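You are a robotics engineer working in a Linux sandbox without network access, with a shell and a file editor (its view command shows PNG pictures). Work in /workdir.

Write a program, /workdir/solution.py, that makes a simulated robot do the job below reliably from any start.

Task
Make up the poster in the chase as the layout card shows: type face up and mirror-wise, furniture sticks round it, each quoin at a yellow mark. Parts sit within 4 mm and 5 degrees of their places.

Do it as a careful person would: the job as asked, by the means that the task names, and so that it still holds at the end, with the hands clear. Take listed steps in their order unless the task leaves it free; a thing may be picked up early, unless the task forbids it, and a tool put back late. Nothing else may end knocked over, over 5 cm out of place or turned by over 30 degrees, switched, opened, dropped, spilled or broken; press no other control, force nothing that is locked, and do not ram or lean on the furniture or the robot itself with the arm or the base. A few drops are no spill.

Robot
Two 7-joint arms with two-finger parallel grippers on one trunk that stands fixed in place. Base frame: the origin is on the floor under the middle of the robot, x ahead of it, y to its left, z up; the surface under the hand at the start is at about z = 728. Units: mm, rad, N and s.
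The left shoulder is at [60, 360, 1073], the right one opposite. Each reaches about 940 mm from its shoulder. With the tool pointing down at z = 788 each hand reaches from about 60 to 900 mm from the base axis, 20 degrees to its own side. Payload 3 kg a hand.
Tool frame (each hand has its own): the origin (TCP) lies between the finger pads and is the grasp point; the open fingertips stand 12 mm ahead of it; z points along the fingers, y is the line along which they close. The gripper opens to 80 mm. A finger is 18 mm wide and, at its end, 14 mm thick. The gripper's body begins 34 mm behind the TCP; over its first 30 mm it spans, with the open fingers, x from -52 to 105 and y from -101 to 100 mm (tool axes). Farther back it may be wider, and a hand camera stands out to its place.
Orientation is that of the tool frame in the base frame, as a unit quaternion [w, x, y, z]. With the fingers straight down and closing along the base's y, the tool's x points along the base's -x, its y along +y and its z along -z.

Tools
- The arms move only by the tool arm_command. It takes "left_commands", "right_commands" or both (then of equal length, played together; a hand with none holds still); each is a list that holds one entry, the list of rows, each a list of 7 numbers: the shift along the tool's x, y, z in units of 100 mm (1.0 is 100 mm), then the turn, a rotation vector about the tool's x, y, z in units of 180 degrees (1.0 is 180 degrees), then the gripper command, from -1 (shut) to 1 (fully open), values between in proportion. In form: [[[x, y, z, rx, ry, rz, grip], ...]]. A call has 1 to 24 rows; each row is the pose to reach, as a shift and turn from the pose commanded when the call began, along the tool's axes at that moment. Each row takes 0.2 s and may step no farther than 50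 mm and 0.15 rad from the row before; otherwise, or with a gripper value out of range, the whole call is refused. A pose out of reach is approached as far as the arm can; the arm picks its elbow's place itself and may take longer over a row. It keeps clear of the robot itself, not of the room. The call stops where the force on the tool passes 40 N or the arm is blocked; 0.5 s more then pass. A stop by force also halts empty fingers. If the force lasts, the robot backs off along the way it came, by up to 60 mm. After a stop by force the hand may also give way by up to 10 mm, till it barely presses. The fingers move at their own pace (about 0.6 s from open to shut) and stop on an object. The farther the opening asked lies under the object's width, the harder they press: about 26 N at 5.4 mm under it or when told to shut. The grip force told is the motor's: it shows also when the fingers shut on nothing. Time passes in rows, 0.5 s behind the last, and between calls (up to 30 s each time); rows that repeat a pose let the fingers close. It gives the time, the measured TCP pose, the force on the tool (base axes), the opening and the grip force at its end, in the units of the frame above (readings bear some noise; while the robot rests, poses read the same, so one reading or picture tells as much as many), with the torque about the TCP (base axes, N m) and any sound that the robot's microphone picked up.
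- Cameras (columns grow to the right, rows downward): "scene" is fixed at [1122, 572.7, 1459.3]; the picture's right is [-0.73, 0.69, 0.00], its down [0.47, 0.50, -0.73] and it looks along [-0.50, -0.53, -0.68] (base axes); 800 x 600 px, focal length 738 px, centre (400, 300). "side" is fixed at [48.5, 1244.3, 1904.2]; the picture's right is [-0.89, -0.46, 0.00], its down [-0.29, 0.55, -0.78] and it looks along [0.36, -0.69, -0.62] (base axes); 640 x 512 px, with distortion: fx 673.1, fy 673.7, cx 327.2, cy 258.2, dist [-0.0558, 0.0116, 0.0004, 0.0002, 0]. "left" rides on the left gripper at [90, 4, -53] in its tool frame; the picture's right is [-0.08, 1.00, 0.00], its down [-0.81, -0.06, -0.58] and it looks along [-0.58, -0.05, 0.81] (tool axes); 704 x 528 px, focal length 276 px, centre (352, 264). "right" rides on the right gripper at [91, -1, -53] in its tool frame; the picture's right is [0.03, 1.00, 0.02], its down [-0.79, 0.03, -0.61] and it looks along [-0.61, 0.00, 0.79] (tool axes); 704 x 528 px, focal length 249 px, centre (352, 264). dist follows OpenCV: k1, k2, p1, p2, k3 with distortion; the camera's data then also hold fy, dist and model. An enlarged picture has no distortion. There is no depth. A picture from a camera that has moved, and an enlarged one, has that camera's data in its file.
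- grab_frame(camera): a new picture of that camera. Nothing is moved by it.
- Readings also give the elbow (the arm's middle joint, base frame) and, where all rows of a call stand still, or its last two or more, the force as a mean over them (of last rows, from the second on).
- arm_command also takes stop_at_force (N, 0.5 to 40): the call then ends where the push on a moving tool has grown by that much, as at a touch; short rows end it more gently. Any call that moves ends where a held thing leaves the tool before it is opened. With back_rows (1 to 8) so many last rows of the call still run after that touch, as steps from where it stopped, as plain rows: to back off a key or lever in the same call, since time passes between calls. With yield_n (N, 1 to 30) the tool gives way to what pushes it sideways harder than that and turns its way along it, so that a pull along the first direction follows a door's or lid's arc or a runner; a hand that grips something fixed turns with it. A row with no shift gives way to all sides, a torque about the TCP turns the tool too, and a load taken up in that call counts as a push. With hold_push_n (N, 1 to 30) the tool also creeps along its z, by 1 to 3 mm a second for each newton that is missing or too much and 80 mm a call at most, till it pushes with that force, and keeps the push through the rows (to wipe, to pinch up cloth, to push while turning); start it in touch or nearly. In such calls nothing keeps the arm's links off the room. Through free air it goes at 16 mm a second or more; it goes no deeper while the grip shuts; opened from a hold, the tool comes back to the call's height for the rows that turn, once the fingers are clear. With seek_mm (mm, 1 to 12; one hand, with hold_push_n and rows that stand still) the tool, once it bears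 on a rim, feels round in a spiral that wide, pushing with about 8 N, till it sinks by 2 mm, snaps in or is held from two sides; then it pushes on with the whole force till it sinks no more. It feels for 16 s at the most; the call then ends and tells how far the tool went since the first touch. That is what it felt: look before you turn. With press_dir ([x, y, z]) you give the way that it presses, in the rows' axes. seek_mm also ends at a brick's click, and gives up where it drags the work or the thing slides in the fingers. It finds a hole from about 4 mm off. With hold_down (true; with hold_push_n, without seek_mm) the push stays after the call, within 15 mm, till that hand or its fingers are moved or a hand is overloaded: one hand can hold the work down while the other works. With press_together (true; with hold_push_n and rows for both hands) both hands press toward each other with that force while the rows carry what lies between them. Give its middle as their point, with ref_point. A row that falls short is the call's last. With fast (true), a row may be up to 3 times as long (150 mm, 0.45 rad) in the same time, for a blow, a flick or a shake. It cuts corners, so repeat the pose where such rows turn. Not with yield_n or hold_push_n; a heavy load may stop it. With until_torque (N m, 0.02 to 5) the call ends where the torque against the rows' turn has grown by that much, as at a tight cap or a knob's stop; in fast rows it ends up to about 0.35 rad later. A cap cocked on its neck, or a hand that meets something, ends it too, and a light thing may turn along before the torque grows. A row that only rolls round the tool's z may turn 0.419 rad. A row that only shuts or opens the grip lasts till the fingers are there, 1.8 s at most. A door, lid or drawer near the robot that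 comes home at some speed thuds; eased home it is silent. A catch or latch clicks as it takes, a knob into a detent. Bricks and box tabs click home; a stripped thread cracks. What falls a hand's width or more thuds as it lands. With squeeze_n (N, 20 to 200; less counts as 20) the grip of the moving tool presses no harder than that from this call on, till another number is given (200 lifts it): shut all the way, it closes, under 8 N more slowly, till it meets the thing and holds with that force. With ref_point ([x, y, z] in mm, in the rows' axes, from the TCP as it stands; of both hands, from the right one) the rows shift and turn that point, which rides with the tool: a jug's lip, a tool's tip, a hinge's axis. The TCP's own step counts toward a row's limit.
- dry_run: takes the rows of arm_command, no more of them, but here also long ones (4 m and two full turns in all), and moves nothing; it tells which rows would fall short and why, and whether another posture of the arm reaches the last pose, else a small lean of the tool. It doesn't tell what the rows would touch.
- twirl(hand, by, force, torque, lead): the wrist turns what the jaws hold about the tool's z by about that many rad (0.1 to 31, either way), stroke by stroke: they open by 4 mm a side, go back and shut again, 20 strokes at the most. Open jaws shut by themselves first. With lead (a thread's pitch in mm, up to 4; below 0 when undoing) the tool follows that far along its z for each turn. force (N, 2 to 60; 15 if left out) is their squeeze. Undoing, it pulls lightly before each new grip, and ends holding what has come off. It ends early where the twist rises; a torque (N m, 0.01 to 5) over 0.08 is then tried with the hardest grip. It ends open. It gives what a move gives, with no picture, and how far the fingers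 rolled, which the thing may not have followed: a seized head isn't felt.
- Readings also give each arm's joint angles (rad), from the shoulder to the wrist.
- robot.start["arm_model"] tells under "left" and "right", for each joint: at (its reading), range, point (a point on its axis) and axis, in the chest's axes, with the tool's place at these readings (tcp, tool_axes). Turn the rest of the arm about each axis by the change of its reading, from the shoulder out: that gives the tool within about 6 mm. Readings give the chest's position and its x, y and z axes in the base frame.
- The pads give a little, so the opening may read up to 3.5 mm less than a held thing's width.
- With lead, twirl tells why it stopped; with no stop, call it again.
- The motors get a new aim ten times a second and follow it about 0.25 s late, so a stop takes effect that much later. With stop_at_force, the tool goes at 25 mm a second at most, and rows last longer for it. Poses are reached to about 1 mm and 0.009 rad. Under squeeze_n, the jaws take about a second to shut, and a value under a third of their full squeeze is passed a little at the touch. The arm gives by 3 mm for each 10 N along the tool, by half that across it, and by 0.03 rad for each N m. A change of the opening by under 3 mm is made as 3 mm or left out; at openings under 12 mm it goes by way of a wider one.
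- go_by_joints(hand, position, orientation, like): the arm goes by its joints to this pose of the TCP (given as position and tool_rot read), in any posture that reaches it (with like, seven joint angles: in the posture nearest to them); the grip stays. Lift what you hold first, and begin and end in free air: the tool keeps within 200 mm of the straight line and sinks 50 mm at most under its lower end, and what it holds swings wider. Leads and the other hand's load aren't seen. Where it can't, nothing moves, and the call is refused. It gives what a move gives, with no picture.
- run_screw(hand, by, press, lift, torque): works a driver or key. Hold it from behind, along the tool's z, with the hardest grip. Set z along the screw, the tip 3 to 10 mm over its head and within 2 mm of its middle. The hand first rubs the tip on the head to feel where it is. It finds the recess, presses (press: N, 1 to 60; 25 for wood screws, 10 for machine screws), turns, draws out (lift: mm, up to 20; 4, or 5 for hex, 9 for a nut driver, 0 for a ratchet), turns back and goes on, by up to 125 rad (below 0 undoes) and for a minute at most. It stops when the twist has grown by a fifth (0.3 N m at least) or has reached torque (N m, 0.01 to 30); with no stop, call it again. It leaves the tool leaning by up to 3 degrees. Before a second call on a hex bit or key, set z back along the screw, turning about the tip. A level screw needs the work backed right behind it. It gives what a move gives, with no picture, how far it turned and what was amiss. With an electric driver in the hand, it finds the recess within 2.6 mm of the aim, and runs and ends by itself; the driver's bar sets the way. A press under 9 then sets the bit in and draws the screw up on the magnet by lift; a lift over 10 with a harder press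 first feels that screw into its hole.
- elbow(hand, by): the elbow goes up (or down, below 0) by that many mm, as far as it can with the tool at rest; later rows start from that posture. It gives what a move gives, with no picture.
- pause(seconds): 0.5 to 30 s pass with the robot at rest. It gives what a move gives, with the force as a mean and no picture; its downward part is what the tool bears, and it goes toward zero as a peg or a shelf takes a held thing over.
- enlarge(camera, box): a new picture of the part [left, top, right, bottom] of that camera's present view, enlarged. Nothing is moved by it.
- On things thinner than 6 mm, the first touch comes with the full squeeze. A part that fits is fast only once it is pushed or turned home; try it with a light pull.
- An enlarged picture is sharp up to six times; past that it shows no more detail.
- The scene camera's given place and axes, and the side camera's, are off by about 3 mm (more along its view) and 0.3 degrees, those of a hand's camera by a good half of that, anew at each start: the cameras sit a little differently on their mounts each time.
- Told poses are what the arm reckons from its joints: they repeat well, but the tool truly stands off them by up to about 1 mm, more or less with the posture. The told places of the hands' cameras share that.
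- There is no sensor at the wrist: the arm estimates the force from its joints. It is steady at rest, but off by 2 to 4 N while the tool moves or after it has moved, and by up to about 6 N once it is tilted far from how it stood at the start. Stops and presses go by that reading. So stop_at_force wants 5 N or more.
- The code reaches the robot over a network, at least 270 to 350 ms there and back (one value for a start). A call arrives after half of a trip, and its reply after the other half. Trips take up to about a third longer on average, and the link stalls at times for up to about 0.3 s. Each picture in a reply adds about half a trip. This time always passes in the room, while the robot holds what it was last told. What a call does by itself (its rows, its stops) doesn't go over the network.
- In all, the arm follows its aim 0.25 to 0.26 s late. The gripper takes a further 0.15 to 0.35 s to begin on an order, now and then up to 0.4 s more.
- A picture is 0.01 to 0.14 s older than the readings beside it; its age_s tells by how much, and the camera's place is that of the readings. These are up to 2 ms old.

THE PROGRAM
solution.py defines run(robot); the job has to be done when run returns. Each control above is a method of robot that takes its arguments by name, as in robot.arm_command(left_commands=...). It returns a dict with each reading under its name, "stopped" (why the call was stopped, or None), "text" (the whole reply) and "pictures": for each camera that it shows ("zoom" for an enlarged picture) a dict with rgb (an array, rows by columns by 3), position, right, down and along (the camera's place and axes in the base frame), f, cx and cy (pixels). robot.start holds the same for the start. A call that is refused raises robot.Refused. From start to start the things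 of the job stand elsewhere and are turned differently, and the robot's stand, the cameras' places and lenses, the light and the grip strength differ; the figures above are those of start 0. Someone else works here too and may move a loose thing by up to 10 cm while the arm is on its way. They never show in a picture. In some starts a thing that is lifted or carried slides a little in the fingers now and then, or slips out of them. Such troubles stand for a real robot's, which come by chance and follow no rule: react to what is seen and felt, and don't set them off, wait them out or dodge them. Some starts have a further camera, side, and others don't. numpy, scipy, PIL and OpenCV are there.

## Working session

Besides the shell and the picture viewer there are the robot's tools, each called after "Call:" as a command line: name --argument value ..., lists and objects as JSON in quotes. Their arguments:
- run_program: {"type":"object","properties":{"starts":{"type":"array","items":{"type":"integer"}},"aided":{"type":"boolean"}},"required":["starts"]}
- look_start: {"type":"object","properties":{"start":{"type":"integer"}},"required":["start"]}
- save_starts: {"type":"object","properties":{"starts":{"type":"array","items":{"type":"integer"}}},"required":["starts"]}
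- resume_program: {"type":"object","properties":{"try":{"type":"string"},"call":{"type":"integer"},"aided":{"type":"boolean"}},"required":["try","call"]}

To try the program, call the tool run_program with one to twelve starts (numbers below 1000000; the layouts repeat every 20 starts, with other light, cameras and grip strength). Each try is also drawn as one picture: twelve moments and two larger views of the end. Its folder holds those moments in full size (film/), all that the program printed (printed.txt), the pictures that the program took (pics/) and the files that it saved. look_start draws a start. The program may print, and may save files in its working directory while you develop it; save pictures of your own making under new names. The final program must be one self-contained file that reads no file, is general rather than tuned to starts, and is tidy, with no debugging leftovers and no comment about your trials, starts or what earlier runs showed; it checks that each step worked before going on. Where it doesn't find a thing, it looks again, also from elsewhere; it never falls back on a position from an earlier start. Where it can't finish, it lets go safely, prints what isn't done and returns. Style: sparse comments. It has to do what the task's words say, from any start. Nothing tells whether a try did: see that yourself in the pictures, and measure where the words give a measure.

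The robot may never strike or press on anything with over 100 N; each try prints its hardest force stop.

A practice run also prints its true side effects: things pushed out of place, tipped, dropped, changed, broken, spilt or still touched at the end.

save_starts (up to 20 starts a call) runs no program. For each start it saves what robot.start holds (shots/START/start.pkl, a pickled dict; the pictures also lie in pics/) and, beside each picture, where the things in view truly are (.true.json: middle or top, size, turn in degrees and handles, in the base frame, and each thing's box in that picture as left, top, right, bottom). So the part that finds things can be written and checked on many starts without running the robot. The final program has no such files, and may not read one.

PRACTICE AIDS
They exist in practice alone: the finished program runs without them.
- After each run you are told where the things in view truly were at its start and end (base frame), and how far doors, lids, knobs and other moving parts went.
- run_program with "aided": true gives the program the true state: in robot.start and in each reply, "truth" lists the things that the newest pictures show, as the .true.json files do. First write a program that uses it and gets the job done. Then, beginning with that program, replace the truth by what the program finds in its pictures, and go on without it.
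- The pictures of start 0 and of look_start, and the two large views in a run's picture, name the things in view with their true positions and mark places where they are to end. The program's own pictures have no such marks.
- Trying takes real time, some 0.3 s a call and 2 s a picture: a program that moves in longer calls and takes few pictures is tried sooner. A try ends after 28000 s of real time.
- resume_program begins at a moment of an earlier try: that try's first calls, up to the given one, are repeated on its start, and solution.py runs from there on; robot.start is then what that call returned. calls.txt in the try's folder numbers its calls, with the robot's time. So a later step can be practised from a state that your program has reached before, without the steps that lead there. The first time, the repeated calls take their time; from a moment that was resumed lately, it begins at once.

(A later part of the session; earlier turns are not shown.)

```bash
cd /workdir && cat dev/p2_vision.py dev/p3_arm.py
```

```text
# ---------------------------------------------------------------- vision

BINS = 12


class View:
    """A picture with its camera, and the boxes (the hand) that stand before it."""

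    def __init__(self, rgb, camera, f, centre, screens=(), grey=(1, 1, 1)):
        self.rgb, self.camera, self.f, self.centre = rgb, camera, f, np.array(centre, float)
        self.screens, self.grey = list(screens), grey
        self.extent = np.array(rgb.shape[1::-1])
        r, g, b = cv2.split(cv2.GaussianBlur(rgb.astype(np.float32), (0, 0), 0.7))
        mean = (r + g + b) / 3
        light = cv2.blur(mean, (21, 21)) + 20
        self.edges = np.zeros((*mean.shape, 2), np.float32)
        for channel in (mean, 1.5 * (r - g), 1.2 * ((r + g) / 2 - b)):
            dx, dy = (cv2.Scharr(channel, -1, i, 1 - i, scale=1 / 32) / light for i in (1, 0))
            self.edges += np.dstack([dx * dx - dy * dy, 2 * dx * dy])

    def project(self, points):
        local = (points - self.camera.p) @ self.camera.R
        return self.centre + self.f * local[..., :2] / np.maximum(local[..., 2:], 1)

    def shows(self, pixels):
        return ((pixels > 2) & (pixels < self.extent - 3)).all(-1)

    def on_level(self, pixels, z):
        flat = (np.asarray(pixels, float) - self.centre) / self.f
        way = flat @ self.camera.R[:, :2].T + self.camera.R[:, 2]
        return self.camera.p + way * (z - self.camera.p[2]) / np.minimum(way[..., 2:], -1e-3)

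    def warm(self, points):
        """Whether the points may show wood or brass, rather than steel or the bench."""
        colours = sample(self.rgb, self.project(points)[None])[0]
        r, g, b = (colours / self.grey).T
        return (r - b > 0.022 * (r + g + b)) | (colours[:, 0] > 245)

    def open_to(self, points, screens=()):
        free = self.shows(self.project(points))
        for box in [*self.screens, *screens]:
            free &= ~box.hides(points, self.camera.p)
        return free

    def plan(self, low, high, z, pitch):
        """The same picture from a camera that looks straight down, at `pitch` mm a pixel on level z."""
        size = tuple(int(n) for n in np.subtract(high, low) / pitch)
        columns, rows = np.meshgrid(low[0] + pitch * np.arange(size[0]), high[1] - pitch * np.arange(size[1]))
        pixels = self.project(np.dstack([columns, rows, np.full_like(rows, z)]))
        eye = self.camera.p
        shrink = pitch * self.f / norm(eye - [*np.add(low, high) / 2, z])
        rgb = sample(cv2.GaussianBlur(self.rgb, (0, 0), max(0.3, 0.35 * shrink)), pixels)
        view = View(rgb, Pose(eye, np.diag([1, -1, -1])), (eye[2] - z) / pitch,
                    [(eye[0] - low[0]) / pitch, (high[1] - eye[1]) / pitch])
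        view.edges[~self.shows(pixels)] = 0
        return view

    def responses(self):
        """For each of BINS directions, how clearly an edge with that normal lies at or beside each pixel."""
        strength = np.sqrt(norm(self.edges))
        angle = np.arctan2(self.edges[..., 1], self.edges[..., 0]) / 2
        clear = np.clip((strength - 0.012) / 0.04, 0, 1) * np.clip(
            1.6 * strength / (cv2.dilate(strength, np.ones((3, 3))) + 1e-6) - 0.6, 0, 1)
        maps = []
        for k in range(BINS):
            off = np.abs((angle - k * np.pi / BINS + np.pi / 2) % np.pi - np.pi / 2)
            exact = (clear * np.clip(2 - off / 0.22, 0, 1)).astype(np.float32)
            maps.append((100 * np.maximum(exact, 0.75 * cv2.dilate(exact, np.ones((3, 3))))).astype(np.uint16))
        return maps


def sample(image, pixels):
    pixels = np.clip(pixels, -5, 5000).astype(np.float32)
    return cv2.remap(image, pixels, None, cv2.INTER_LINEAR, borderMode=cv2.BORDER_REPLICATE)


def visible_edges(shape, pose, view, screens=()):
    """The edge points that the view shows: places, pixels, picture normals, and weights."""
    points = pose(shape.points)
    facing = np.einsum("nij,nj->ni", shape.normals @ pose.R.T, unit(view.camera.p - points))
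    keep = np.flatnonzero(facing.max(1) > 0.04)
    keep = keep[view.open_to(points[keep], [*screens, *(box.at(pose) for box in shape.screens)])]
    points = points[keep]
    pixels = view.project(points)
    along = unit(view.project(points + 0.5 * shape.tangents[keep] @ pose.R.T) - pixels)
    crease = (facing[keep].min(1) > 0) & (facing[keep, 0] != facing[keep, 1])
    return points, pixels, along[:, ::-1] * [1, -1], np.where(crease, shape.crease_weights[keep], shape.weights[keep])


def match_edges(shape, pose, view, reach, screens=()):
    """Pairs edge points with picture edges up to `reach` mm away.

    Gives the points, the way in which each is off, how far (mm), how clear the edge is, and mm per pixel.
    """
    points, pixels, normals, share = visible_edges(shape, pose, view, screens)
    if not len(points):
        return points, points, *np.zeros((4, 0))
    local = (points - view.camera.p) @ view.camera.R
    ways = np.c_[normals, -(normals * local[:, :2]).sum(1) / local[:, 2]] @ view.camera.R.T
    pitch = local[:, 2] / view.f / norm(ways)
    span = np.clip(reach / pitch, 1.6, 30)
    steps = np.arange(-np.ceil(span.max()) - 1, np.ceil(span.max()) + 2)
    field = sample(view.edges, pixels[:, None] + steps[:, None] * normals[:, None])
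    across = np.einsum("nkc,nc->nk", field, np.c_[normals[:, 0] ** 2 - normals[:, 1] ** 2, 2 * normals.prod(1)])
    strength = np.sqrt(np.maximum(across, 0))
    before, here, after = strength[:, :-2], strength[:, 1:-1], strength[:, 2:]
    aligned = np.clip((across / (norm(field) + 1e-12) - 0.6) / 0.3, 0, 1)[:, 1:-1]
    clear = (here >= before) * (here > after) * aligned * here ** 2 / (here ** 2 + 0.016 ** 2)
    off = steps[1:-1] + np.clip(0.5 * (after - before) / np.maximum(2 * here - before - after, 1e-9), -1, 1)
    merit = clear * here ** 0.3 * np.maximum(1 - (off / span[:, None]) ** 2, 0)
    pick = np.arange(len(points)), merit.argmax(1)
    return points, unit(ways), off[pick] * pitch, clear[pick] * (merit[pick] > 0), pitch, share


def edge_terms(shape, pose, view, reach, screens=()):
    points, ways, off, clear, pitch, share = match_edges(shape, pose, view, reach, screens)
    weight = share * clear / (1 + (2.5 * off / np.maximum(reach, 1.6 * pitch)) ** 2) / (0.5 ** 2 + pitch ** 2)
    return points, ways, off, weight


def support(shape, pose, views, screens=(), slack=0.45):
    """How much of the shape's edges the views confirm (0 to 1)."""
    found, expected = 0.0, 4.0
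    for view in views:
        _, _, off, clear, pitch, share = match_edges(shape, pose, view, 2.2 * slack, screens)
        found += (share * clear * np.clip(2 - np.abs(off) / np.hypot(slack, 0.6 * pitch), 0, 1)).sum()
        expected += share.sum()
    return found / expected


FLAT = (20, 20, 0.6, 0.002, 0.002, 0.5)
FREE = (20, 20, 20, 0.5, 0.5, 0.5)


def fit(shape, pose, views, freedom=FLAT, reaches=(3, 2, 1.2, 0.8, 0.8), screens=(), axes=np.eye(3)):
    """Moves the pose till the shape's edges lie on those in the views; `freedom` is its spread along `axes`."""
    start, state = pose, np.zeros(6)
    basis = np.kron(np.eye(2), axes) * freedom
    for reach in reaches:
        normal, pull = np.eye(6), -state
        for view in views:
            points, ways, off, weight = edge_terms(shape, pose, view, reach, screens)
            rows = np.c_[ways, np.cross(points - pose.p, ways)] @ basis
            normal, pull = normal + rows.T * weight @ rows, pull + rows.T * weight @ off
        state = state + np.linalg.solve(normal, pull)
        pose = start.moved(*np.split(basis @ state, 2))
    return pose


def search(shape, up, view, centre, radius, count):
    """The `count` poses near `centre`, resting at its height with direction `up` on top, that match the view best."""
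    flat = np.abs(up).max() > 0.99
    height, pitch, span = np.abs(up) @ shape.size, 1.2, radius + norm(shape.size) / 2 + 12
    plan = view.plan(centre[:2] - span, centre[:2] + span, centre[2] + (height - 1 if flat else 0.7 * height), pitch)
    maps, n, middle = plan.responses(), 2 * int(radius / pitch) + 1, centre + height / 2 * Z
    circle = np.pi if any(np.allclose(turn @ up, up) for turn in shape.symmetries[1:]) else 2 * np.pi
    turns = [rot_z(yaw) @ with_on_top(up)
             for yaw in np.linspace(0, circle, int(circle * norm(shape.size) / 5), endpoint=False)]
    best, which = np.zeros((2, n, n), np.uint16)
    for index, turn in enumerate(turns):
        points, pixels, normals, _ = visible_edges(shape, Pose(middle, turn), plan)
        used = np.flatnonzero(points[:, 2] > centre[2] + (height - 4 if flat else -1))
        if len(used) < 15:
            continue
        used = used[np.linspace(0, len(used) - 1, 80).astype(int)]
        bins = np.rint(np.arctan2(normals[used, 1], normals[used, 0]) * BINS / np.pi).astype(int) % BINS
        total = np.zeros((n, n), np.uint16)
        for k, (u, v) in zip(bins, np.clip(np.rint(pixels[used]).astype(int) - n // 2, 0, plan.extent - n)):
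            total += maps[k][v:v + n, u:u + n]
        which[total > best] = index
        best = np.maximum(best, total)
    shifts = pitch * np.dstack([*np.meshgrid(np.arange(n) - n // 2, n // 2 - np.arange(n)), np.zeros((n, n))])
    found = []
    for _ in range(count):
        peak = np.unravel_index(best.argmax(), best.shape)
        turn = turns[which[peak]]
        found.append((best[peak] / 8000, Pose(middle + shifts[peak], turn)))
        best[(np.abs((shifts - shifts[peak]) @ turn) < 0.4 * shape.size + 1).all(-1)] = 0
    return found


def yellow_spots(view):
    r, g, b = cv2.split(cv2.blur(view.rgb, (3, 3)).astype(np.float32))
    yellow = (g - b > 0.2 * g + 12) & (g > 0.68 * r) & (r > 0.8 * g)
    _, _, stats, centres = cv2.connectedComponentsWithStats(yellow.astype(np.uint8))
    return centres[(stats[:, 4] > 40) & (stats[:, 4] > 0.45 * stats[:, 2] * stats[:, 3])]


def find_marked(shape, marks, view, levels, freedom):
    """Finds an upright thing by its two yellow marks; gives its support and pose."""
    spots = yellow_spots(view)
    first, second = (np.array([view.on_level(spots, z + mark[2]) for z in levels]) for mark in marks)
    between = second[:, None] - first[:, :, None]
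    misfit = np.abs(norm(between) - norm(marks[1] - marks[0]))
    found = [(0, None)]
    for i, j in np.argwhere(misfit.min(0) < 6):
        k = misfit[:, i, j].argmin()
        turn = rot_z(np.arctan2(*between[k, i, j, 1::-1]) - np.arctan2(*(marks[1] - marks[0])[1::-1]))
        pose = fit(shape, Pose(first[k, i] - turn @ marks[0], turn), [view], freedom, (6, 4, 2.5, 1.5))
        found.append((support(shape, pose, [view], slack=1.2) * view.open_to(pose(shape.points)).mean() ** 0.5, pose))
    return max(found, key=lambda pair: pair[0])


def calibrate(chase, views, floor):
    """Fits the chase, known by touch to lie at height `floor`, together with the camera's error on its mount."""
    start, state, told = Pose([*chase.p[:2], floor], chase.R), np.zeros(12), [view.camera for view in views]
    spread = np.array([20, 20, 0.2, 0.002, 0.002, 0.5, 1.7, 1.7, 2.2, 0.003, 0.003, 0.003])
    chase = start
    for reach in (7, 6, 5, 4, 3, 2, 1.5, 1.5):
        normal, pull = np.eye(12), -state
        for view in views:
            points, ways, off, weight = edge_terms(CHASE, chase, view, reach)
            rows = spread * np.c_[ways, np.cross(points - chase.p, ways), -ways @ view.camera.R,
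                                  -np.cross(points - view.camera.p, ways) @ view.camera.R]
            # The arm's own error shifts each view a little; that shift is solved out.
            coupling = rows.T * weight @ ways @ np.linalg.inv(ways.T * weight @ ways + np.eye(3) / 0.2 ** 2)
            reduced = (rows.T - coupling @ ways.T) * weight
            normal, pull = normal + reduced @ rows, pull + reduced @ off
        state = state + np.linalg.solve(normal, pull)
        shift, turn, offset, swing = np.split(state * spread, 4)
        chase, correction = start.moved(shift, turn), Pose(offset, rot(swing))
        for view, camera in zip(views, told):
            view.camera = camera @ correction
    return chase, correction


def read_card(card, view):
    """The sorts of both lines from left to right as the card draws them, or None where it can't be read."""
    lines, left = [[], []], list(GLYPHS)
    for n, line in enumerate(lines):
        while left and sum(GLYPHS[name][0] for name in line) < MEASURE:
            scores = []
            for name in left:
                drawn = Shape(name, np.ones(3), [], [(Pose(), CARD_SCALE * polygon) for polygon in glyph(name)])
                pose = card @ DRAWING @ Pose(CARD_SCALE * sort_slot(name, n, line).place.p * [1, 1, 0])
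                pose = fit(drawn, pose, [view], (3, 3, 3, 0.002, 0.002, 0.002), (4, 3, 2, 1))
                scores.append(support(drawn, pose, [view], slack=0.7))
            LOG("card", left[np.argmax(scores)], np.sort(scores)[::-1][:2], level=2)  #DBG
            if max(scores) < 0.6:
                return None
            line.append(left.pop(np.argmax(scores)))
    return lines if all(sum(GLYPHS[name][0] for name in line) == MEASURE for line in lines) else None


# ---------------------------------------------------------------- the arms

DOWN = np.diag([-1.0, 1.0, -1.0])
UPPER_ARM, FOREARM, WRIST_OFFSET, WRIST_TO_TCP = 326.6, 392.8, 88.0, 207.0
TIP, FINGER_WIDE, FINGER_THICK = 12.2, 18.0, 14.5


def finger_boxes(opening):
    y = opening / 2
    tips = [Box.between([-FINGER_WIDE / 2, s * y, -7], [FINGER_WIDE / 2, s * (y + FINGER_THICK), TIP])
            for s in (-1, 1)]
    shanks = [Box(Pose([0, s * (y + 15), -16], rot(s * 0.52 * X)), [10.5, 5, 13]) for s in (-1, 1)]
    roots = [Box.between([-11, s * (y + 3), -42], [11, s * (y + 27), -26]) for s in (-1, 1)]
    return tips + shanks + roots


PALM = [Box.between([-24, -104, -125], [24, 104, -34]), Box.between([-55, -20, -90], [-24, 20, -38])]
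HAND = PALM + [Box.between([-33, -104, -125], [33, 104, -60]), Box.between([30, -26, -100], [122, 26, -40]),
               Box.between([-65, -95, -290], [65, 95, -110])]


def tool_pose(position, yaw, lean=(0, 0, 0)):
    return Pose(position, rot(lean) @ rot_z(yaw) @ DOWN)


def yaw_and_lean(tool):
    lean = turn_between(-Z, tool.R[:, 2])
    return Pose(R=rot(-lean) @ tool.R @ DOWN).yaw, lean


class Setback(Exception):
    """A step did not come out as planned."""


class Arm:
    def __init__(self, robot, name):
        self.robot, self.name, self.side = robot, name, 1 if name == "left" else -1
        self.shoulder = np.array([60, 360 * self.side, 1073])
        self.home = tool_pose([620, 490 * self.side, 1000], 0)
        self.read(robot.start)
        self.aim, self.readings, self.opening, self.cramped = self.pose, 1, 80, False
        picture = robot.start["pictures"][name]
        self.mount, self.correction, self.grey = self.pose.inv() @ camera_pose(picture), Pose(), np.ones(3)
        self.f, self.extent = picture["f"], np.array(picture["rgb"].shape[1::-1])
        self.load, self.hold, self.span = None, None, 0

    def read(self, reply):
        turn = Rotation.from_quat(np.roll(reply[self.name + "_tool_rot"], -1))
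        self.pose = Pose(reply[self.name + "_position"], turn.as_matrix())
        self.width, self.joints = reply[self.name + "_grip_width"], reply[self.name + "_joint angles"]

    def posture(self, tool):
        """With the elbow up: the stretch to the wrist, the last joint's turn from mid-range, and the wrist's bend."""
        x, y, z = tool.R.T
        flange, elbow = tool.p - WRIST_TO_TCP * z - self.shoulder, np.zeros(3)
        for _ in range(3):
            out = unit(flange - elbow - (flange - elbow) @ z * z)
            wrist = flange - WRIST_OFFSET * out
            stretch, along = norm(wrist), unit(wrist)
            foot = (stretch ** 2 + UPPER_ARM ** 2 - FOREARM ** 2) / (2 * stretch)
            elbow = foot * along + np.sqrt(max(UPPER_ARM ** 2 - foot ** 2, 0)) * unit(Z - along[2] * along)
        roll = wrap(np.arctan2(-out @ y, -out @ x) + self.side * np.pi / 4)
        return stretch, roll, (flange - elbow) @ unit(flange - flange @ z * z) / FOREARM

    def reaches(self, tool):
        stretch, roll, bend = self.posture(tool)
        return 190 < stretch < 708 and abs(roll) < 2.72 and bend > 0.35 and self.side * tool.p[1] > -230

    def line(self, start, end, step, turn_step=0.13):
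        """Poses along a straight way, turning the way round that the wrist allows."""
        (yaw, lean), (last_yaw, last_lean) = yaw_and_lean(start), yaw_and_lean(end)
        before, after = (self.posture(tool)[1] + np.arctan2(*(tool.p - self.shoulder)[1::-1])
                         for tool in (start, end))
        turn = after - before + wrap(last_yaw - yaw - after + before)
        count = 1 + int(max(norm(end.p - start.p) / step, (abs(turn) + norm(last_lean - lean)) / turn_step))
        return [tool_pose(start.p + k * (end.p - start.p), yaw + k * turn, lean + k * (last_lean - lean))
                for k in np.arange(1, count + 1) / count]

    def play(self, poses, **options):
        """Runs the poses as rows; gives the reason if the robot stopped early."""
        for first in range(0, len(poses), 24):
            batch = poses[first:first + 24]
            steps = [self.aim.inv() @ pose for pose in batch]
            rows = [np.r_[step.p / 100, rotvec(step.R) / np.pi, self.opening / 40 - 1].tolist() for step in steps]
            reply = self.robot.arm_command(**{self.name + "_commands": [rows]}, **options)
            self.read(reply)
            # Rows count from the robot's own aim, which is not told: it is estimated from the readings.
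            miss, twist = self.pose.p - batch[-1].p, rotvec(self.pose.R @ batch[-1].R.T)
            astray = norm(miss) > 2 or norm(twist) > 0.02
            if astray or reply["stopped"]: LOG("   play", self.name, reply["stopped"] and reply["stopped"].split(":")[1][:45], miss, twist, level=1 if reply["stopped"] or norm(miss) > 4 else 2)  #DBG
            self.readings = 0 if reply["stopped"] else 1 if astray else min(self.readings + 1, 5)
            self.aim = batch[-1].moved(miss / max(self.readings, 1), twist / max(self.readings, 1))
            if reply["stopped"] or norm(miss) > 12 or norm(twist) > 0.1:
                self.cramped = not reply["stopped"]
                return reply["stopped"] or "the arm fell short"
            if astray and poses[first + 24:]:
                return self.play(self.line(self.aim, batch[-1], 10) + poses[first + 24:], **options)
        return None

    def move(self, *targets, step=45, **options):
        legs = zip([self.aim, *targets], targets)
        poses = [pose for start, end in legs for pose in self.line(start, end, step)]
        return self.play(poses + poses[-1:] * (step > 10), **options)

    def go(self, *targets, step=45, **options):
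        stopped = self.move(*targets, step=step, **options)
        if stopped or self.load and not self.holds():
            raise Setback(stopped or "the part slipped")

    def wound_up(self):
        return abs(self.joints[0]) > 2.0 or self.joints[1] < -0.45

    def unwind(self):
        """Goes home by the joints, which brings the elbow back over the shoulder."""
        self.cramped, like = False, [-0.23, 0.15, 0.0, 2.06, 0.0, 0.93, -0.23]
        self.read(self.robot.go_by_joints(hand=self.name, position=self.home.p.tolist(),
                                          orientation=[0.0, 0.0, 1.0, 0.0], like=like))
        self.aim, self.readings = self.pose, 0

    def rebase(self):
        """Counts the next move from where the tool stands: going on the same way, friction keeps its offset."""
        self.aim = self.pose

    def feel(self, target, step=1.8):
        """Creeps to the target; true if something was met on the way."""
        stopped = self.move(target, step=step, stop_at_force=8)
        if self.load and not self.holds():
            raise Setback("the part slipped")
        return bool(stopped)

    def holds(self):
        return self.width > self.span - 4

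    def grip(self, opening):
        self.opening = float(np.clip(opening, 0, 80))
        self.play([self.aim] * 3)

    def clasp(self, width):
        self.span = width
        self.grip(width - 6)
        return -3.5 < self.width - width < 2

    def unload(self):
        self.load.last_seen, self.load = self.pose @ self.hold, None

    def boxes(self, tool, opening, margin):
        return ([box.grown(margin).at(tool) for box in finger_boxes(opening)]
                + [box.grown(3).at(tool) for box in HAND])

    def look(self, points):
        """A picture of as much of the points' surroundings as the hand's camera sees."""
        local = (self.pose @ self.mount).inv()(points)
        pixels = self.extent / 2 + self.f * local[:, :2] / np.maximum(local[:, 2:], 5)
        low, high = np.clip(pixels.min(0), 0, self.extent - 120), np.clip(pixels.max(0), 120, self.extent)
        box = [int(edge) for edge in (*low, *np.maximum(high, low + 120))]
        picture = self.robot.enlarge(camera=self.name, box=box)["pictures"]["zoom"]
        screens = [box.grown(1).at(self.pose) for box in finger_boxes(self.width) + PALM]
        return View(picture["rgb"], camera_pose(picture) @ self.correction, picture["f"],
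                    [picture["cx"] - 0.5, picture["cy"] - 0.5], screens, self.grey)


def camera_pose(picture):
    axes = np.transpose([picture["right"], picture["down"], picture["along"]])
    return Pose(picture["position"], rot(rotvec(axes)))
```

```bash
cd /workdir && cat dev/p4_bench.py dev/p5_plan.py
```

```text
# ---------------------------------------------------------------- what lies on the bench

NEAR = (3, 3, 0.6, 0.003, 0.003, 0.1)
CLOSE_REACH, FAR_REACH = (1.8, 1.2, 0.8, 0.8), (4, 3, 2, 1.2, 0.8, 0.8)


class Part:
    def __init__(self, kind):
        self.shape, self.pose, self.last_seen, self.failed = SHAPES[kind], None, None, []

    @property
    def box(self):
        return self.shape.box.at(self.pose)

    def lose(self):
        self.pose, self.last_seen = None, self.pose

    def twin_of(self, goal):
        """The one of the goal's symmetric twins that is turned most like this part."""
        return min(self.shape.twins(goal), key=lambda twin: norm(rotvec(twin.R @ self.pose.R.T)))

    def off(self, goal):
        return norm((self.pose.p - goal.p)[:2]), abs(rotvec(self.twin_of(goal).R @ self.pose.R.T)[2])


class Bench:
    def __init__(self):
        self.chase, self.card, self.ground, self.table = None, None, None, 728.0
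        self.parts = [Part(kind) for kind in STOCK]

    def known(self, *but):
        return [part for part in self.parts if part.pose and part not in but]

    def floors(self):
        table = Box.between([0, -1500, self.table - 100], [2000, 1500, self.table])
        return [table] + ([BED.at(self.chase)] if self.chase else [])

    def fixtures(self):
        things = (CHASE, self.chase), (CARD, self.card)
        return [box.at(pose) for shape, pose in things if pose for box in shape.screens]

    def standing(self, *but):
        return self.fixtures() + [part.box for part in self.known(*but)]

    def obstacles(self, *but):
        card = [CARD.screens[0].grown(4).at(self.card)] if self.card else []
        return self.floors() + card + self.standing(*but)

    def screens(self, *but):
        return self.fixtures() + [box.at(part.pose) for part in self.known(*but) for box in part.shape.screens]

    def screens_round(self, box, *but):
        return [other.grown(-0.5) for other in self.screens(*but)
                if norm(other.pose.p - box.pose.p) < norm(other.half) + norm(box.half) + 30]

    def exposure(self, shape, pose, views, screens):
        """Which of the points seen on a part's top are warm, and the largest share of the top in one view."""
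        up = np.abs(pose.R[2]).argmax()
        points = np.array(list(itertools.product((-0.4, -0.2, 0, 0.2, 0.4), repeat=2)))
        points = pose(np.insert(points, up, 0.5 * np.sign(pose.R[2, up]), 1) * shape.size)
        seen = [view.warm(points)[view.open_to(points, screens)] for view in views]
        return np.concatenate(seen), max(map(len, seen)) / len(points)

    def belief(self, shape, pose, views, screens):
        warm, share = self.exposure(shape, pose, views, screens)
        if share < 0.4 or (shape.long and warm.mean() < 0.7):
            return 0.0
        return support(shape, pose, views, screens)

    def chase_in(self, views, screens=()):
        screens = [*screens, *(part.box for part in self.known())]
        chase = fit(CHASE, self.chase, views, (1, 1, 0.7, 0.001, 0.001, 0.005), screens=screens)
        LOG("   chase", chase([95, 70, 0]) - self.chase([95, 70, 0]), "%.2f" % support(CHASE, chase, views, screens), level=2)  #DBG
        return chase if support(CHASE, chase, views, screens) > 0.45 else None

    def refit_chase(self, view, screens=()):
        """Shifts the chase, and all in it, to where this hand sees it in its present posture."""
        chase = self.chase_in([view], screens)
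        if chase:
            for part in self.known():
                part.pose = chase @ self.chase.inv() @ part.pose if self.in_chase(part.pose) else part.pose
            self.chase = chase
        return bool(chase)

    def align(self, views):
        """Makes the views agree with each other on the chase; false if none shows it where it was."""
        seen = [self.chase_in([view]) for view in views]
        for view, chase in zip(views, seen):
            view.camera = self.chase @ chase.inv() @ view.camera if chase else view.camera
        return any(seen)

    def in_chase(self, pose):
        x, y, _ = self.chase.inv()(pose.p)
        return 0 < x < INNER_X and 0 < y < INNER_Y

    def settled(self, shape, pose):
        """The nearest pose that lies flat on the table or the bed."""
        axis, level = np.abs(pose.R[2]).argmax(), self.chase.p[2] if self.in_chase(pose) else self.table
        return pose.moved((level + shape.size[axis] / 2 - pose.p[2]) * Z,
                          turn_between(pose.R[:, axis] * np.sign(pose.R[2, axis]), Z))

    def lies_flat(self, part):
        flat = part.shape.box.at(self.settled(part.shape, part.pose))
        return np.abs(flat.corners() - part.box.corners())[:, 2].max() < 2.5

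    def stands(self, part):
        return self.lies_flat(part) and part.shape.uprightness(part.pose.R[2]) > 0.9

    def refresh(self, views, centre, radius, doubted=None):
        """Measures anew the parts round `centre` that the views show well; those not there count as lost."""
        for part in self.known():
            shape = part.shape
            if (norm(part.pose.p - centre) > radius + shape.size[0] / 2
                    or self.exposure(shape, part.pose, views, self.screens_round(part.box, part))[1] < 0.7):
                continue
            start = self.settled(shape, part.pose) if self.lies_flat(part) else part.pose
            part.lose()
            rated = [self.rate(shape, start, views, NEAR, reaches) for reaches in (CLOSE_REACH, FAR_REACH)]
            guesses = [(pose, FAR_REACH) for pose in shape.lookalikes(start) if self.has_room(shape, pose)]
            if max(entry[0] for entry in rated) < 0.82:
                guesses += [(start.moved(rot_z(start.yaw + k * np.pi / 4) @ X * off), CLOSE_REACH)
                            for k in range(8) for off in ((3, 5.5, 8) if part is doubted else (3,))]
            rated += [self.rate(shape, pose, views, NEAR, reaches, -0.04) for pose, reaches in guesses]
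            self.adopt([part], rated, 0.7 if part is doubted else 0.55, 4)
            LOG("   refresh", shape.kind, np.array([r[0] for r in rated[:2]]), "%.2f" % max([r[0] for r in rated[2:]], default=0), part.pose and part.pose.p - start.p, level=1 if max(rated[0][0], rated[1][0]) < 0.72 else 3)  #DBG

    def rate(self, shape, pose, views, freedom, reaches=FAR_REACH, bonus=0.0):
        screens = self.screens_round(shape.box.at(pose))
        pose = fit(shape, pose, views, freedom, reaches, screens)
        return self.belief(shape, pose, views, screens) + bonus, shape, pose

    def adopt(self, parts, rated, least, overlap=2.0):
        """Gives the lost ones among the parts the best rated poses for which there is room."""
        for belief, shape, pose in sorted(rated, key=lambda entry: -entry[0]):
            lost = [part for part in parts if part.shape is shape and not part.pose]
            if lost and belief > least and self.has_room(shape, pose, overlap):
                lost[0].pose = pose
                lost[0].belief = belief  #DBG

    def has_room(self, shape, pose, overlap=2.0):
        return clearance([shape.box.at(pose)], self.floors() + self.standing()) > -overlap

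    def scan(self, parts, views, windows):
        """Looks in the (view, centre, radius) windows for lost parts that stand face up on the table or the bed."""
        # The rule comes last: any long edge that is left over resembles it.
        for kinds, least in ((set(SHAPES) - {"rule"}, 0.62), ({"rule"}, 0.5)):
            rated = []
            for shape in dict.fromkeys(part.shape for part in parts if not part.pose and part.shape.kind in kinds):
                guesses = []
                for view, centre, radius in windows:
                    for score, pose in search(shape, Z, view, np.r_[centre[:2], self.table + 2], radius, 8):
                        level = self.chase.p[2] if self.in_chase(pose) else self.table
                        pose.p = view.on_level(view.project(pose.p), level + shape.size[2] / 2)
                        if score > 0.6 and self.has_room(shape, pose, 4):
                            guesses.append((score, pose))
                for _, pose in sorted(guesses, key=lambda entry: -entry[0])[:12]:
                    rated += [self.rate(shape, pose.moved(turn=half * Z), views, FLAT) for half in (0, np.pi)]
            self.adopt(parts, rated, least)

    def scan_tumbled(self, part, views, least):
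        """Looks round its last place for a part that may lie any way up, also tilted or on top of other things."""
        def weigh(pose):
            # Lying flat is likelier than lying tilted, and a bare side is more easily matched than the face.
            bonus = 0.07 * shape.uprightness(pose.R[2]) - 0.06
            free = self.rate(shape, pose, views, FREE, (5, 4, 4, 3, 2, 1.5, 1, 0.8), bonus)
            flat = self.rate(shape, self.settled(shape, free[2]), views, FLAT, CLOSE_REACH, bonus + 0.06)
            return [entry for entry in (free, flat) if self.has_room(*entry[1:], 2.5)]

        shape, centre = part.shape, part.last_seen.p
        screens, rated = self.screens_round(Box(Pose(centre), [130] * 3)), weigh(part.last_seen)
        for ups, seen_by, radius in ((attitudes(shape, 1, 1), views, 130), (attitudes(shape, 2, 3), views[:1], 60),
                                     (attitudes(shape, 2, 3), views[1:], 60)):
            guesses = []
            for up, view, level in itertools.product(ups, seen_by, (3, 24)):
                for score, pose in search(shape, up, view, np.r_[centre[:2], self.table + level], radius, 4):
                    if self.has_room(shape, pose, 9) and self.exposure(shape, pose, [view], ())[0].any():
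                        guesses.append((score, pose, view))
            for _, pose, view in sorted(guesses, key=lambda entry: -entry[0])[:30]:
                along = [pose.moved(unit(view.camera.p - pose.p) * lift) for lift in range(-12, 13, 3)]
                rated += weigh(max(along, key=lambda guess: support(shape, guess, views, screens, slack=1.5)))
            for (_, _, pose), turn in itertools.product(sorted(rated, key=lambda entry: -entry[0])[:2], QUARTER_TURNS):
                if np.abs(np.abs(turn) @ shape.size - shape.size).max() < 9:
                    rated += weigh(pose @ Pose(R=turn))
            LOG("   tumbled", shape.kind, np.sort([r[0] for r in rated])[::-1][:4], level=2)  #DBG
            self.adopt([part], rated, 0.76, 2.5)
            if part.pose:
                return
        self.adopt([part], rated, least, 2.5)


QUARTER_TURNS = Rotation.create_group("O").as_matrix()


def attitudes(shape, extent, most):
    """Directions in a part that may point up: those to lattice points with at most `most` coordinates off zero."""
    ups = []
    for point in itertools.product(range(-extent, extent + 1), repeat=3):
        up = unit(np.array(point) * [0.3 if shape.long else 1, 1, 1])
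        fresh = all(other @ turn @ up < 0.995 for other in ups for turn in shape.symmetries)
        if fresh and 0 < np.count_nonzero(point) <= most and np.abs(up) @ shape.size < 70:
            ups.append(up)
    return ups


# ---------------------------------------------------------------- planning

class Grasp:
    """The tool's pose in a part's frame: as it closes, and once the pads have squared the part."""

    def __init__(self, cost, width, tool, skew):
        self.cost, self.width, self.tool = cost, width, tool
        self.approach = tool @ Pose(R=rot(skew * X))

    def resembles(self, other):
        return norm(self.tool.p - other.tool.p) < 5 and np.trace(self.approach.R @ other.approach.R.T) > 2.9


@functools.cache
def pinches(shape, across, top, top_sign):
    size, along, found = shape.size, 3 - across - top, []
    z, long = -top_sign * np.eye(3)[top], size[along] == MEASURE
    offsets = [offset for offset in ((0, 20, -20, 38, -38, 55, -55) if long else (0, 3, -3, 8, -8, 15, -15))
               if abs(offset) < size[along] / 2 - 3]
    depths = (9, 7.5, 6.3, 13) if size[top] > 20 else (9, 7, 4.5)
    for sign, offset, depth, lean, skew in itertools.product(
            (1, -1), offsets, depths, (0, 0.2, -0.2, 0.42, -0.42, 0.7, 0.87), (0, 0.26, -0.26)):
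        y = sign * np.eye(3)[across]
        pad = Pose(offset * np.eye(3)[along] + z * (depth - size[top] / 2), np.c_[np.cross(y, z), y, z])
        out_of_sight = size[along] / 2 - pad.p @ pad.R[:, 0] > 85
        cost = (abs(offset) * (0.12 if long else 0.5) + 0.87 * max(9 - depth, 0) ** 1.3 + 0.2 * max(depth - 9, 0)
                + 25 * abs(lean) + 80 * abs(skew) + 2 * out_of_sight)
        found.append(Grasp(cost, size[across], pad @ Pose(R=rot(lean * Y)) @ Pose(-TIP * Z), skew))
    return found


def grasps(part):
    """Ways to pinch the part from above, the plainest first; those that failed on it come later."""
    up, found = part.pose.R[2], []
    for across, top in itertools.permutations(range(3), 2):
        if part.shape.size[across] < 60 and abs(up[top]) > 0.55:
            found += [(grasp.cost + 25 * sum(map(grasp.resembles, part.failed)), grasp)
                      for grasp in pinches(part.shape, across, top, np.sign(up[top]))]
    return sorted(found, key=lambda entry: entry[0])


def opening_for(arm, part, grasp, obstacles, margin=1.2):
    """The opening at which the hand gets to this grasp untouched, or None."""
    tool = part.pose @ grasp.approach
    if arm.reaches(tool):
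        for opening in (grasp.width + 10, grasp.width + 5):
            if standoff(arm.boxes(tool, opening, margin), obstacles, -tool.R[:, 2]) < 0:
                return opening
    return None


def entry_for(shape, goal, standing):
    """The pose beside the goal at which a part goes down most clear of its neighbours, and that clearance."""
    steps = np.arange(-5, 5.1, 0.25)
    shifts = np.array(list(itertools.product(steps, steps, [0]))) @ rot_z(goal.yaw).T
    box = shape.box.at(goal)
    near = [other for other in standing if clearance([box], [other]) < 10]
    if not near:
        return goal, 10.0
    gaps = clearance([box], near, shifts)
    best = np.argmax(np.minimum(gaps, 2) - 0.1 * norm(shifts))
    return goal.moved(shifts[best]), gaps[best]


def release_height(arm, tool, width, entry, goal, obstacles, margin=1.0):
    """How far over the goal a part must be let go, for the fingers to stay above its neighbours."""
    boxes = arm.boxes(entry @ tool, width, margin) + arm.boxes(goal @ tool, width + 4, margin)
    return max(standoff(boxes, obstacles), 0.3)


def plan_setting(bench, arms, part, goal):
    """The cheapest (cost, arm, grasp, goal) that takes the part straight to its place, or None."""
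    obstacles, best = bench.obstacles(part), None
    shift = entry_for(part.shape, goal, bench.standing(part))[0].p - goal.p
    for cost, grasp in grasps(part):
        if cost > min(best[0] if best else 24, 24):
            break
        for arm, twin in itertools.product(arms, part.shape.twins(goal)):
            tool = twin @ grasp.tool
            opening = tool.R[2, 2] < -0.95 and arm.reaches(tool) and opening_for(arm, part, grasp, obstacles)
            if opening:
                heights = [release_height(arm, grasp.tool, grasp.width, twin.moved(shift), twin, obstacles, margin)
                           for margin in (1.0, 1.8)]
                total = cost + np.mean(heights) + 0.01 * norm(part.pose.p - arm.shoulder) - 0.4 * (opening - grasp.width - 10)
                if heights[0] < 18 and (not best or total < best[0]):
                    best = total, arm, grasp, twin
    return best


def resting(bench, shape, up, spot=(500, 0), yaw=0):
    return Pose([*spot, bench.table + np.abs(up) @ shape.size / 2], rot_z(yaw) @ with_on_top(up))


def attitude_for(bench, arm, shape, tool, width):
    """The best (cost, up) for laying down a part so held. It may be let go tilted, to settle by itself."""
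    options = []
    for face, tilt in itertools.product([*np.eye(3), *-np.eye(3)], (0, 0.15, 0.3, 0.42)):
        up = rot(tilt * unit(np.cross(tool.R[:, 2], face))) @ face
        if abs(face @ tool.R[:, 1]) < 0.3 and up @ tool.R[:, 2] < -0.55:
            options.append((300 * (1 - shape.uprightness(face)) + 60 * tilt, up))
    for cost, up in sorted(options, key=lambda option: option[0]):
        if standoff(arm.boxes(resting(bench, shape, up) @ tool, width, 1), bench.floors()[:1]) < 0:
            return cost, up
    return np.inf, -tool.R[:, 2]


def free_spots(bench, part, near):
    """Places on the table that are clear of all other things, the handiest first."""
    spots = np.array([(x, y, 0) for x in range(420, 780, 20) for y in range(-460, 461, 20)
                      if cv2.pointPolygonTest(bench.ground, (x, y), True) > 15], float)
    room = clearance([Box(Pose((bench.table + 10) * Z), [1, 1, 40])], bench.standing(part), spots)
    cost = norm((spots - near)[:, :2]) + 0.5 * norm(spots - [520, 0, 0]) - 4 * np.minimum(room, 80)
    return [spots[k, :2] for k in np.argsort(cost) if room[k] > 24]


def spot_for(bench, arms, arm, part, tool, width, up, near):
    """Where to lay down the part so held: with room all round, and if possible in reach either way round."""
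    obstacles, spots = bench.obstacles(part)[1:], free_spots(bench, part, near.p)
    for (room, reach), spot in itertools.product(((24, all), (10, all), (6, any)), spots):
        poses = [resting(bench, part.shape, up, spot, yaw) for yaw in np.arange(12) * np.pi / 6]
        for pose in sorted(poses, key=lambda pose: -np.trace(pose.R @ near.R.T)):
            box = part.shape.box.at(pose)
            if (arm.reaches(pose @ tool) and standoff([box.grown(room)], obstacles) < 0
                    and all(cv2.pointPolygonTest(bench.ground, corner[:2], True) > -10 for corner in box.corners())):
                again = [tool_pose(pose.p + 12 * Z, yaw_and_lean(pose @ tool)[0] + half) for half in (0, np.pi)]
                if (reach(any(other.reaches(hand) for other in arms) for hand in again) and all(
                        standoff(arm.boxes(hand, width + 10, 3), obstacles) < 0 for hand in [pose @ tool] + again)):
                    return pose
    return None


def plan_aside(bench, arms, part):
    """An (arm, grasp) that brings the part onto free ground, turned as near face up as one move can."""
    obstacles, options = bench.obstacles(part), []
    for cost, grasp in grasps(part):
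        if len(options) > 5 and cost > sorted(option[0] for option in options)[5]:
            break
        able = [arm for arm in arms if opening_for(arm, part, grasp, obstacles)]
        if able:
            more, up = attitude_for(bench, able[0], part.shape, grasp.tool, grasp.width)
            options += [(cost + more + 0.01 * norm(part.pose.p - arm.shoulder), arm, grasp, up)
                        for arm in able if more < np.inf]
    for _, arm, grasp, up in sorted(options, key=lambda option: option[0])[:6]:
        if spot_for(bench, arms, arm, part, grasp.tool, grasp.width, up, part.pose):
            return arm, grasp
    return None


def plan_handover(bench, arms, part):
    """For a stick on its side: (giver, grasp, pose in the air, taker, grasp) that gives it a quarter roll."""
    def at_end(grasp):
        return grasp.tool.p @ grasp.tool.R[:, 0] > 50 and abs(grasp.tool.R[0, 0]) > 0.999

    obstacles, spots = bench.obstacles(part), free_spots(bench, part, part.pose.p)
    seconds = [grasp for sign in (1, -1) if part.shape.uprightness(sign * Z) > 0
               for grasp in pinches(part.shape, 1, 2, sign) if at_end(grasp) and grasp.cost < 7]
    for (_, first), (giver, taker) in itertools.product(grasps(part), (arms, arms[::-1])):
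        if not at_end(first) or abs(first.tool.R[2, 2]) > 0.1 or not opening_for(giver, part, first, obstacles):
            continue
        fitting = [second for second in seconds if second.tool.R[:, 0] @ first.tool.R[:, 0] < 0]
        for spot, second, yaw in itertools.product(spots + [(480, 0)], fitting, np.arange(8) * np.pi / 4):
            up = -unit(first.tool.R[:, 2] + second.tool.R[:, 2])
            pose = Pose([*spot, bench.table + 90], rot_z(yaw) @ with_on_top(up))
            gives, takes = pose @ first.tool, pose @ second.tool
            if (giver.side * (gives(-WRIST_TO_TCP * Z) - takes(-WRIST_TO_TCP * Z))[1] > 270 and giver.reaches(gives)
                    and taker.reaches(takes) and taker.reaches(takes @ Pose(-100 * Z))
                    and standoff(giver.boxes(gives, 40, 3) + taker.boxes(takes, 80, 3), obstacles) < -5):
                return giver, first, pose, taker, second
    return None


def heading(box):
    return np.arctan2(*max(box.pose.R.T * box.half[:, None], key=lambda axis: norm(axis[:2]))[1::-1])


def plan_push(bench, arms, part, shift):
    """A (goal, arm, path, press) with which the shut fingers push the part by `shift`; they lean into narrow gaps."""
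    obstacles, way, heights = bench.obstacles(part), unit(shift), part.box.corners()[:, 2]
    shoulder = part.shape.blocks[0].at(part.pose).corners()[:, 2].max()
    levels, leans = (heights.min() + 4, shoulder - 8, shoulder - 4.5, shoulder - 2.5), (0, -0.35, 0.35, -0.7, 0.7)
    for level, lean, offset, quarter, arm in itertools.product(levels, leans, (0, 7, -7), (2, 0, 1, 3), arms):
        yaw = np.arctan2(way[1], way[0]) + quarter * np.pi / 2
        first = tool_pose(part.pose.p + offset * np.cross(Z, way), yaw, lean * rot_z(yaw) @ Y)
        first = first.moved((level - arm.boxes(first, 0, 0)[0].corners()[:, 2].min()) * Z)
        touch = first.moved(-way * standoff(arm.boxes(first, 0, 0)[:2], [part.box], -way))
        first, last = touch.moved(-1.5 * way), touch.moved(shift)
        if (arm.reaches(first) and arm.reaches(last)
                and standoff(arm.boxes(first, 0, 0.8) + arm.boxes(last.moved(-2.5 * way), 0, 0.8), obstacles) < 0):
            return part.pose.moved(shift), arm, [first, last, last, last.moved(-4 * way)], 0
    return None


def plan_draw(bench, arms, part, shift):
    """Like plan_push, but the fingertips draw the part by its top, as far as friction lets them."""
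    obstacles, options = bench.obstacles(part), []
    for arm, quarter, offset in itertools.product(arms, range(4), (0, 3, -3, 6, -6, 9, -9, 11, -11)):
        yaw = heading(part.box) + quarter * np.pi / 2
        first = tool_pose(part.pose.p + rot_z(yaw) @ X * offset, yaw)
        first = first.moved(standoff(arm.boxes(first, 0, 0)[:2], [part.box]) * Z)
        last = first.moved(shift + unit(shift))
        if arm.reaches(first) and arm.reaches(last):
            blocked = standoff(arm.boxes(first, 0, 0.8) + arm.boxes(last, 0, 0.8), obstacles)
            cost = abs(offset) + 4 * max(blocked, -2) - 2 * (quarter % 2) + 0.01 * norm(first.p - arm.shoulder)
            options += [(cost, part.pose.moved(shift), arm, [first, first, last, last], 3.2)] * int(blocked < 2)
    return min(options, key=lambda option: option[0])[1:] if options else None


def plan_freeing(bench, arms, part):
    """The shortest push, or else draw, after which the fingers have room at the part."""
    obstacles, moved, freeing = bench.obstacles(part), Part(part.shape.kind), []
    plain = [grasp for cost, grasp in grasps(part) if cost < 9]
    for distance, eighth in itertools.product((10, 18, 29, 38), (0, 4, 2, 6, 1, 3, 5, 7)):
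        shift = rot_z(heading(part.box) + eighth * np.pi / 4) @ X * distance
        moved.pose = part.pose.moved(shift - 3 * unit(shift))
        if (clearance([part.box], obstacles, np.linspace(0.2, 1, 5)[:, None] * shift).min() > -1.5
                and any(opening_for(arm, moved, grasp, obstacles) for arm in arms for grasp in plain)):
            if eighth % 2 == 0 and (plan := plan_push(bench, arms, part, shift)):
                return plan
            freeing.append(shift)
    return next(filter(None, (plan_draw(bench, arms, part, shift) for shift in freeing)), None)
```

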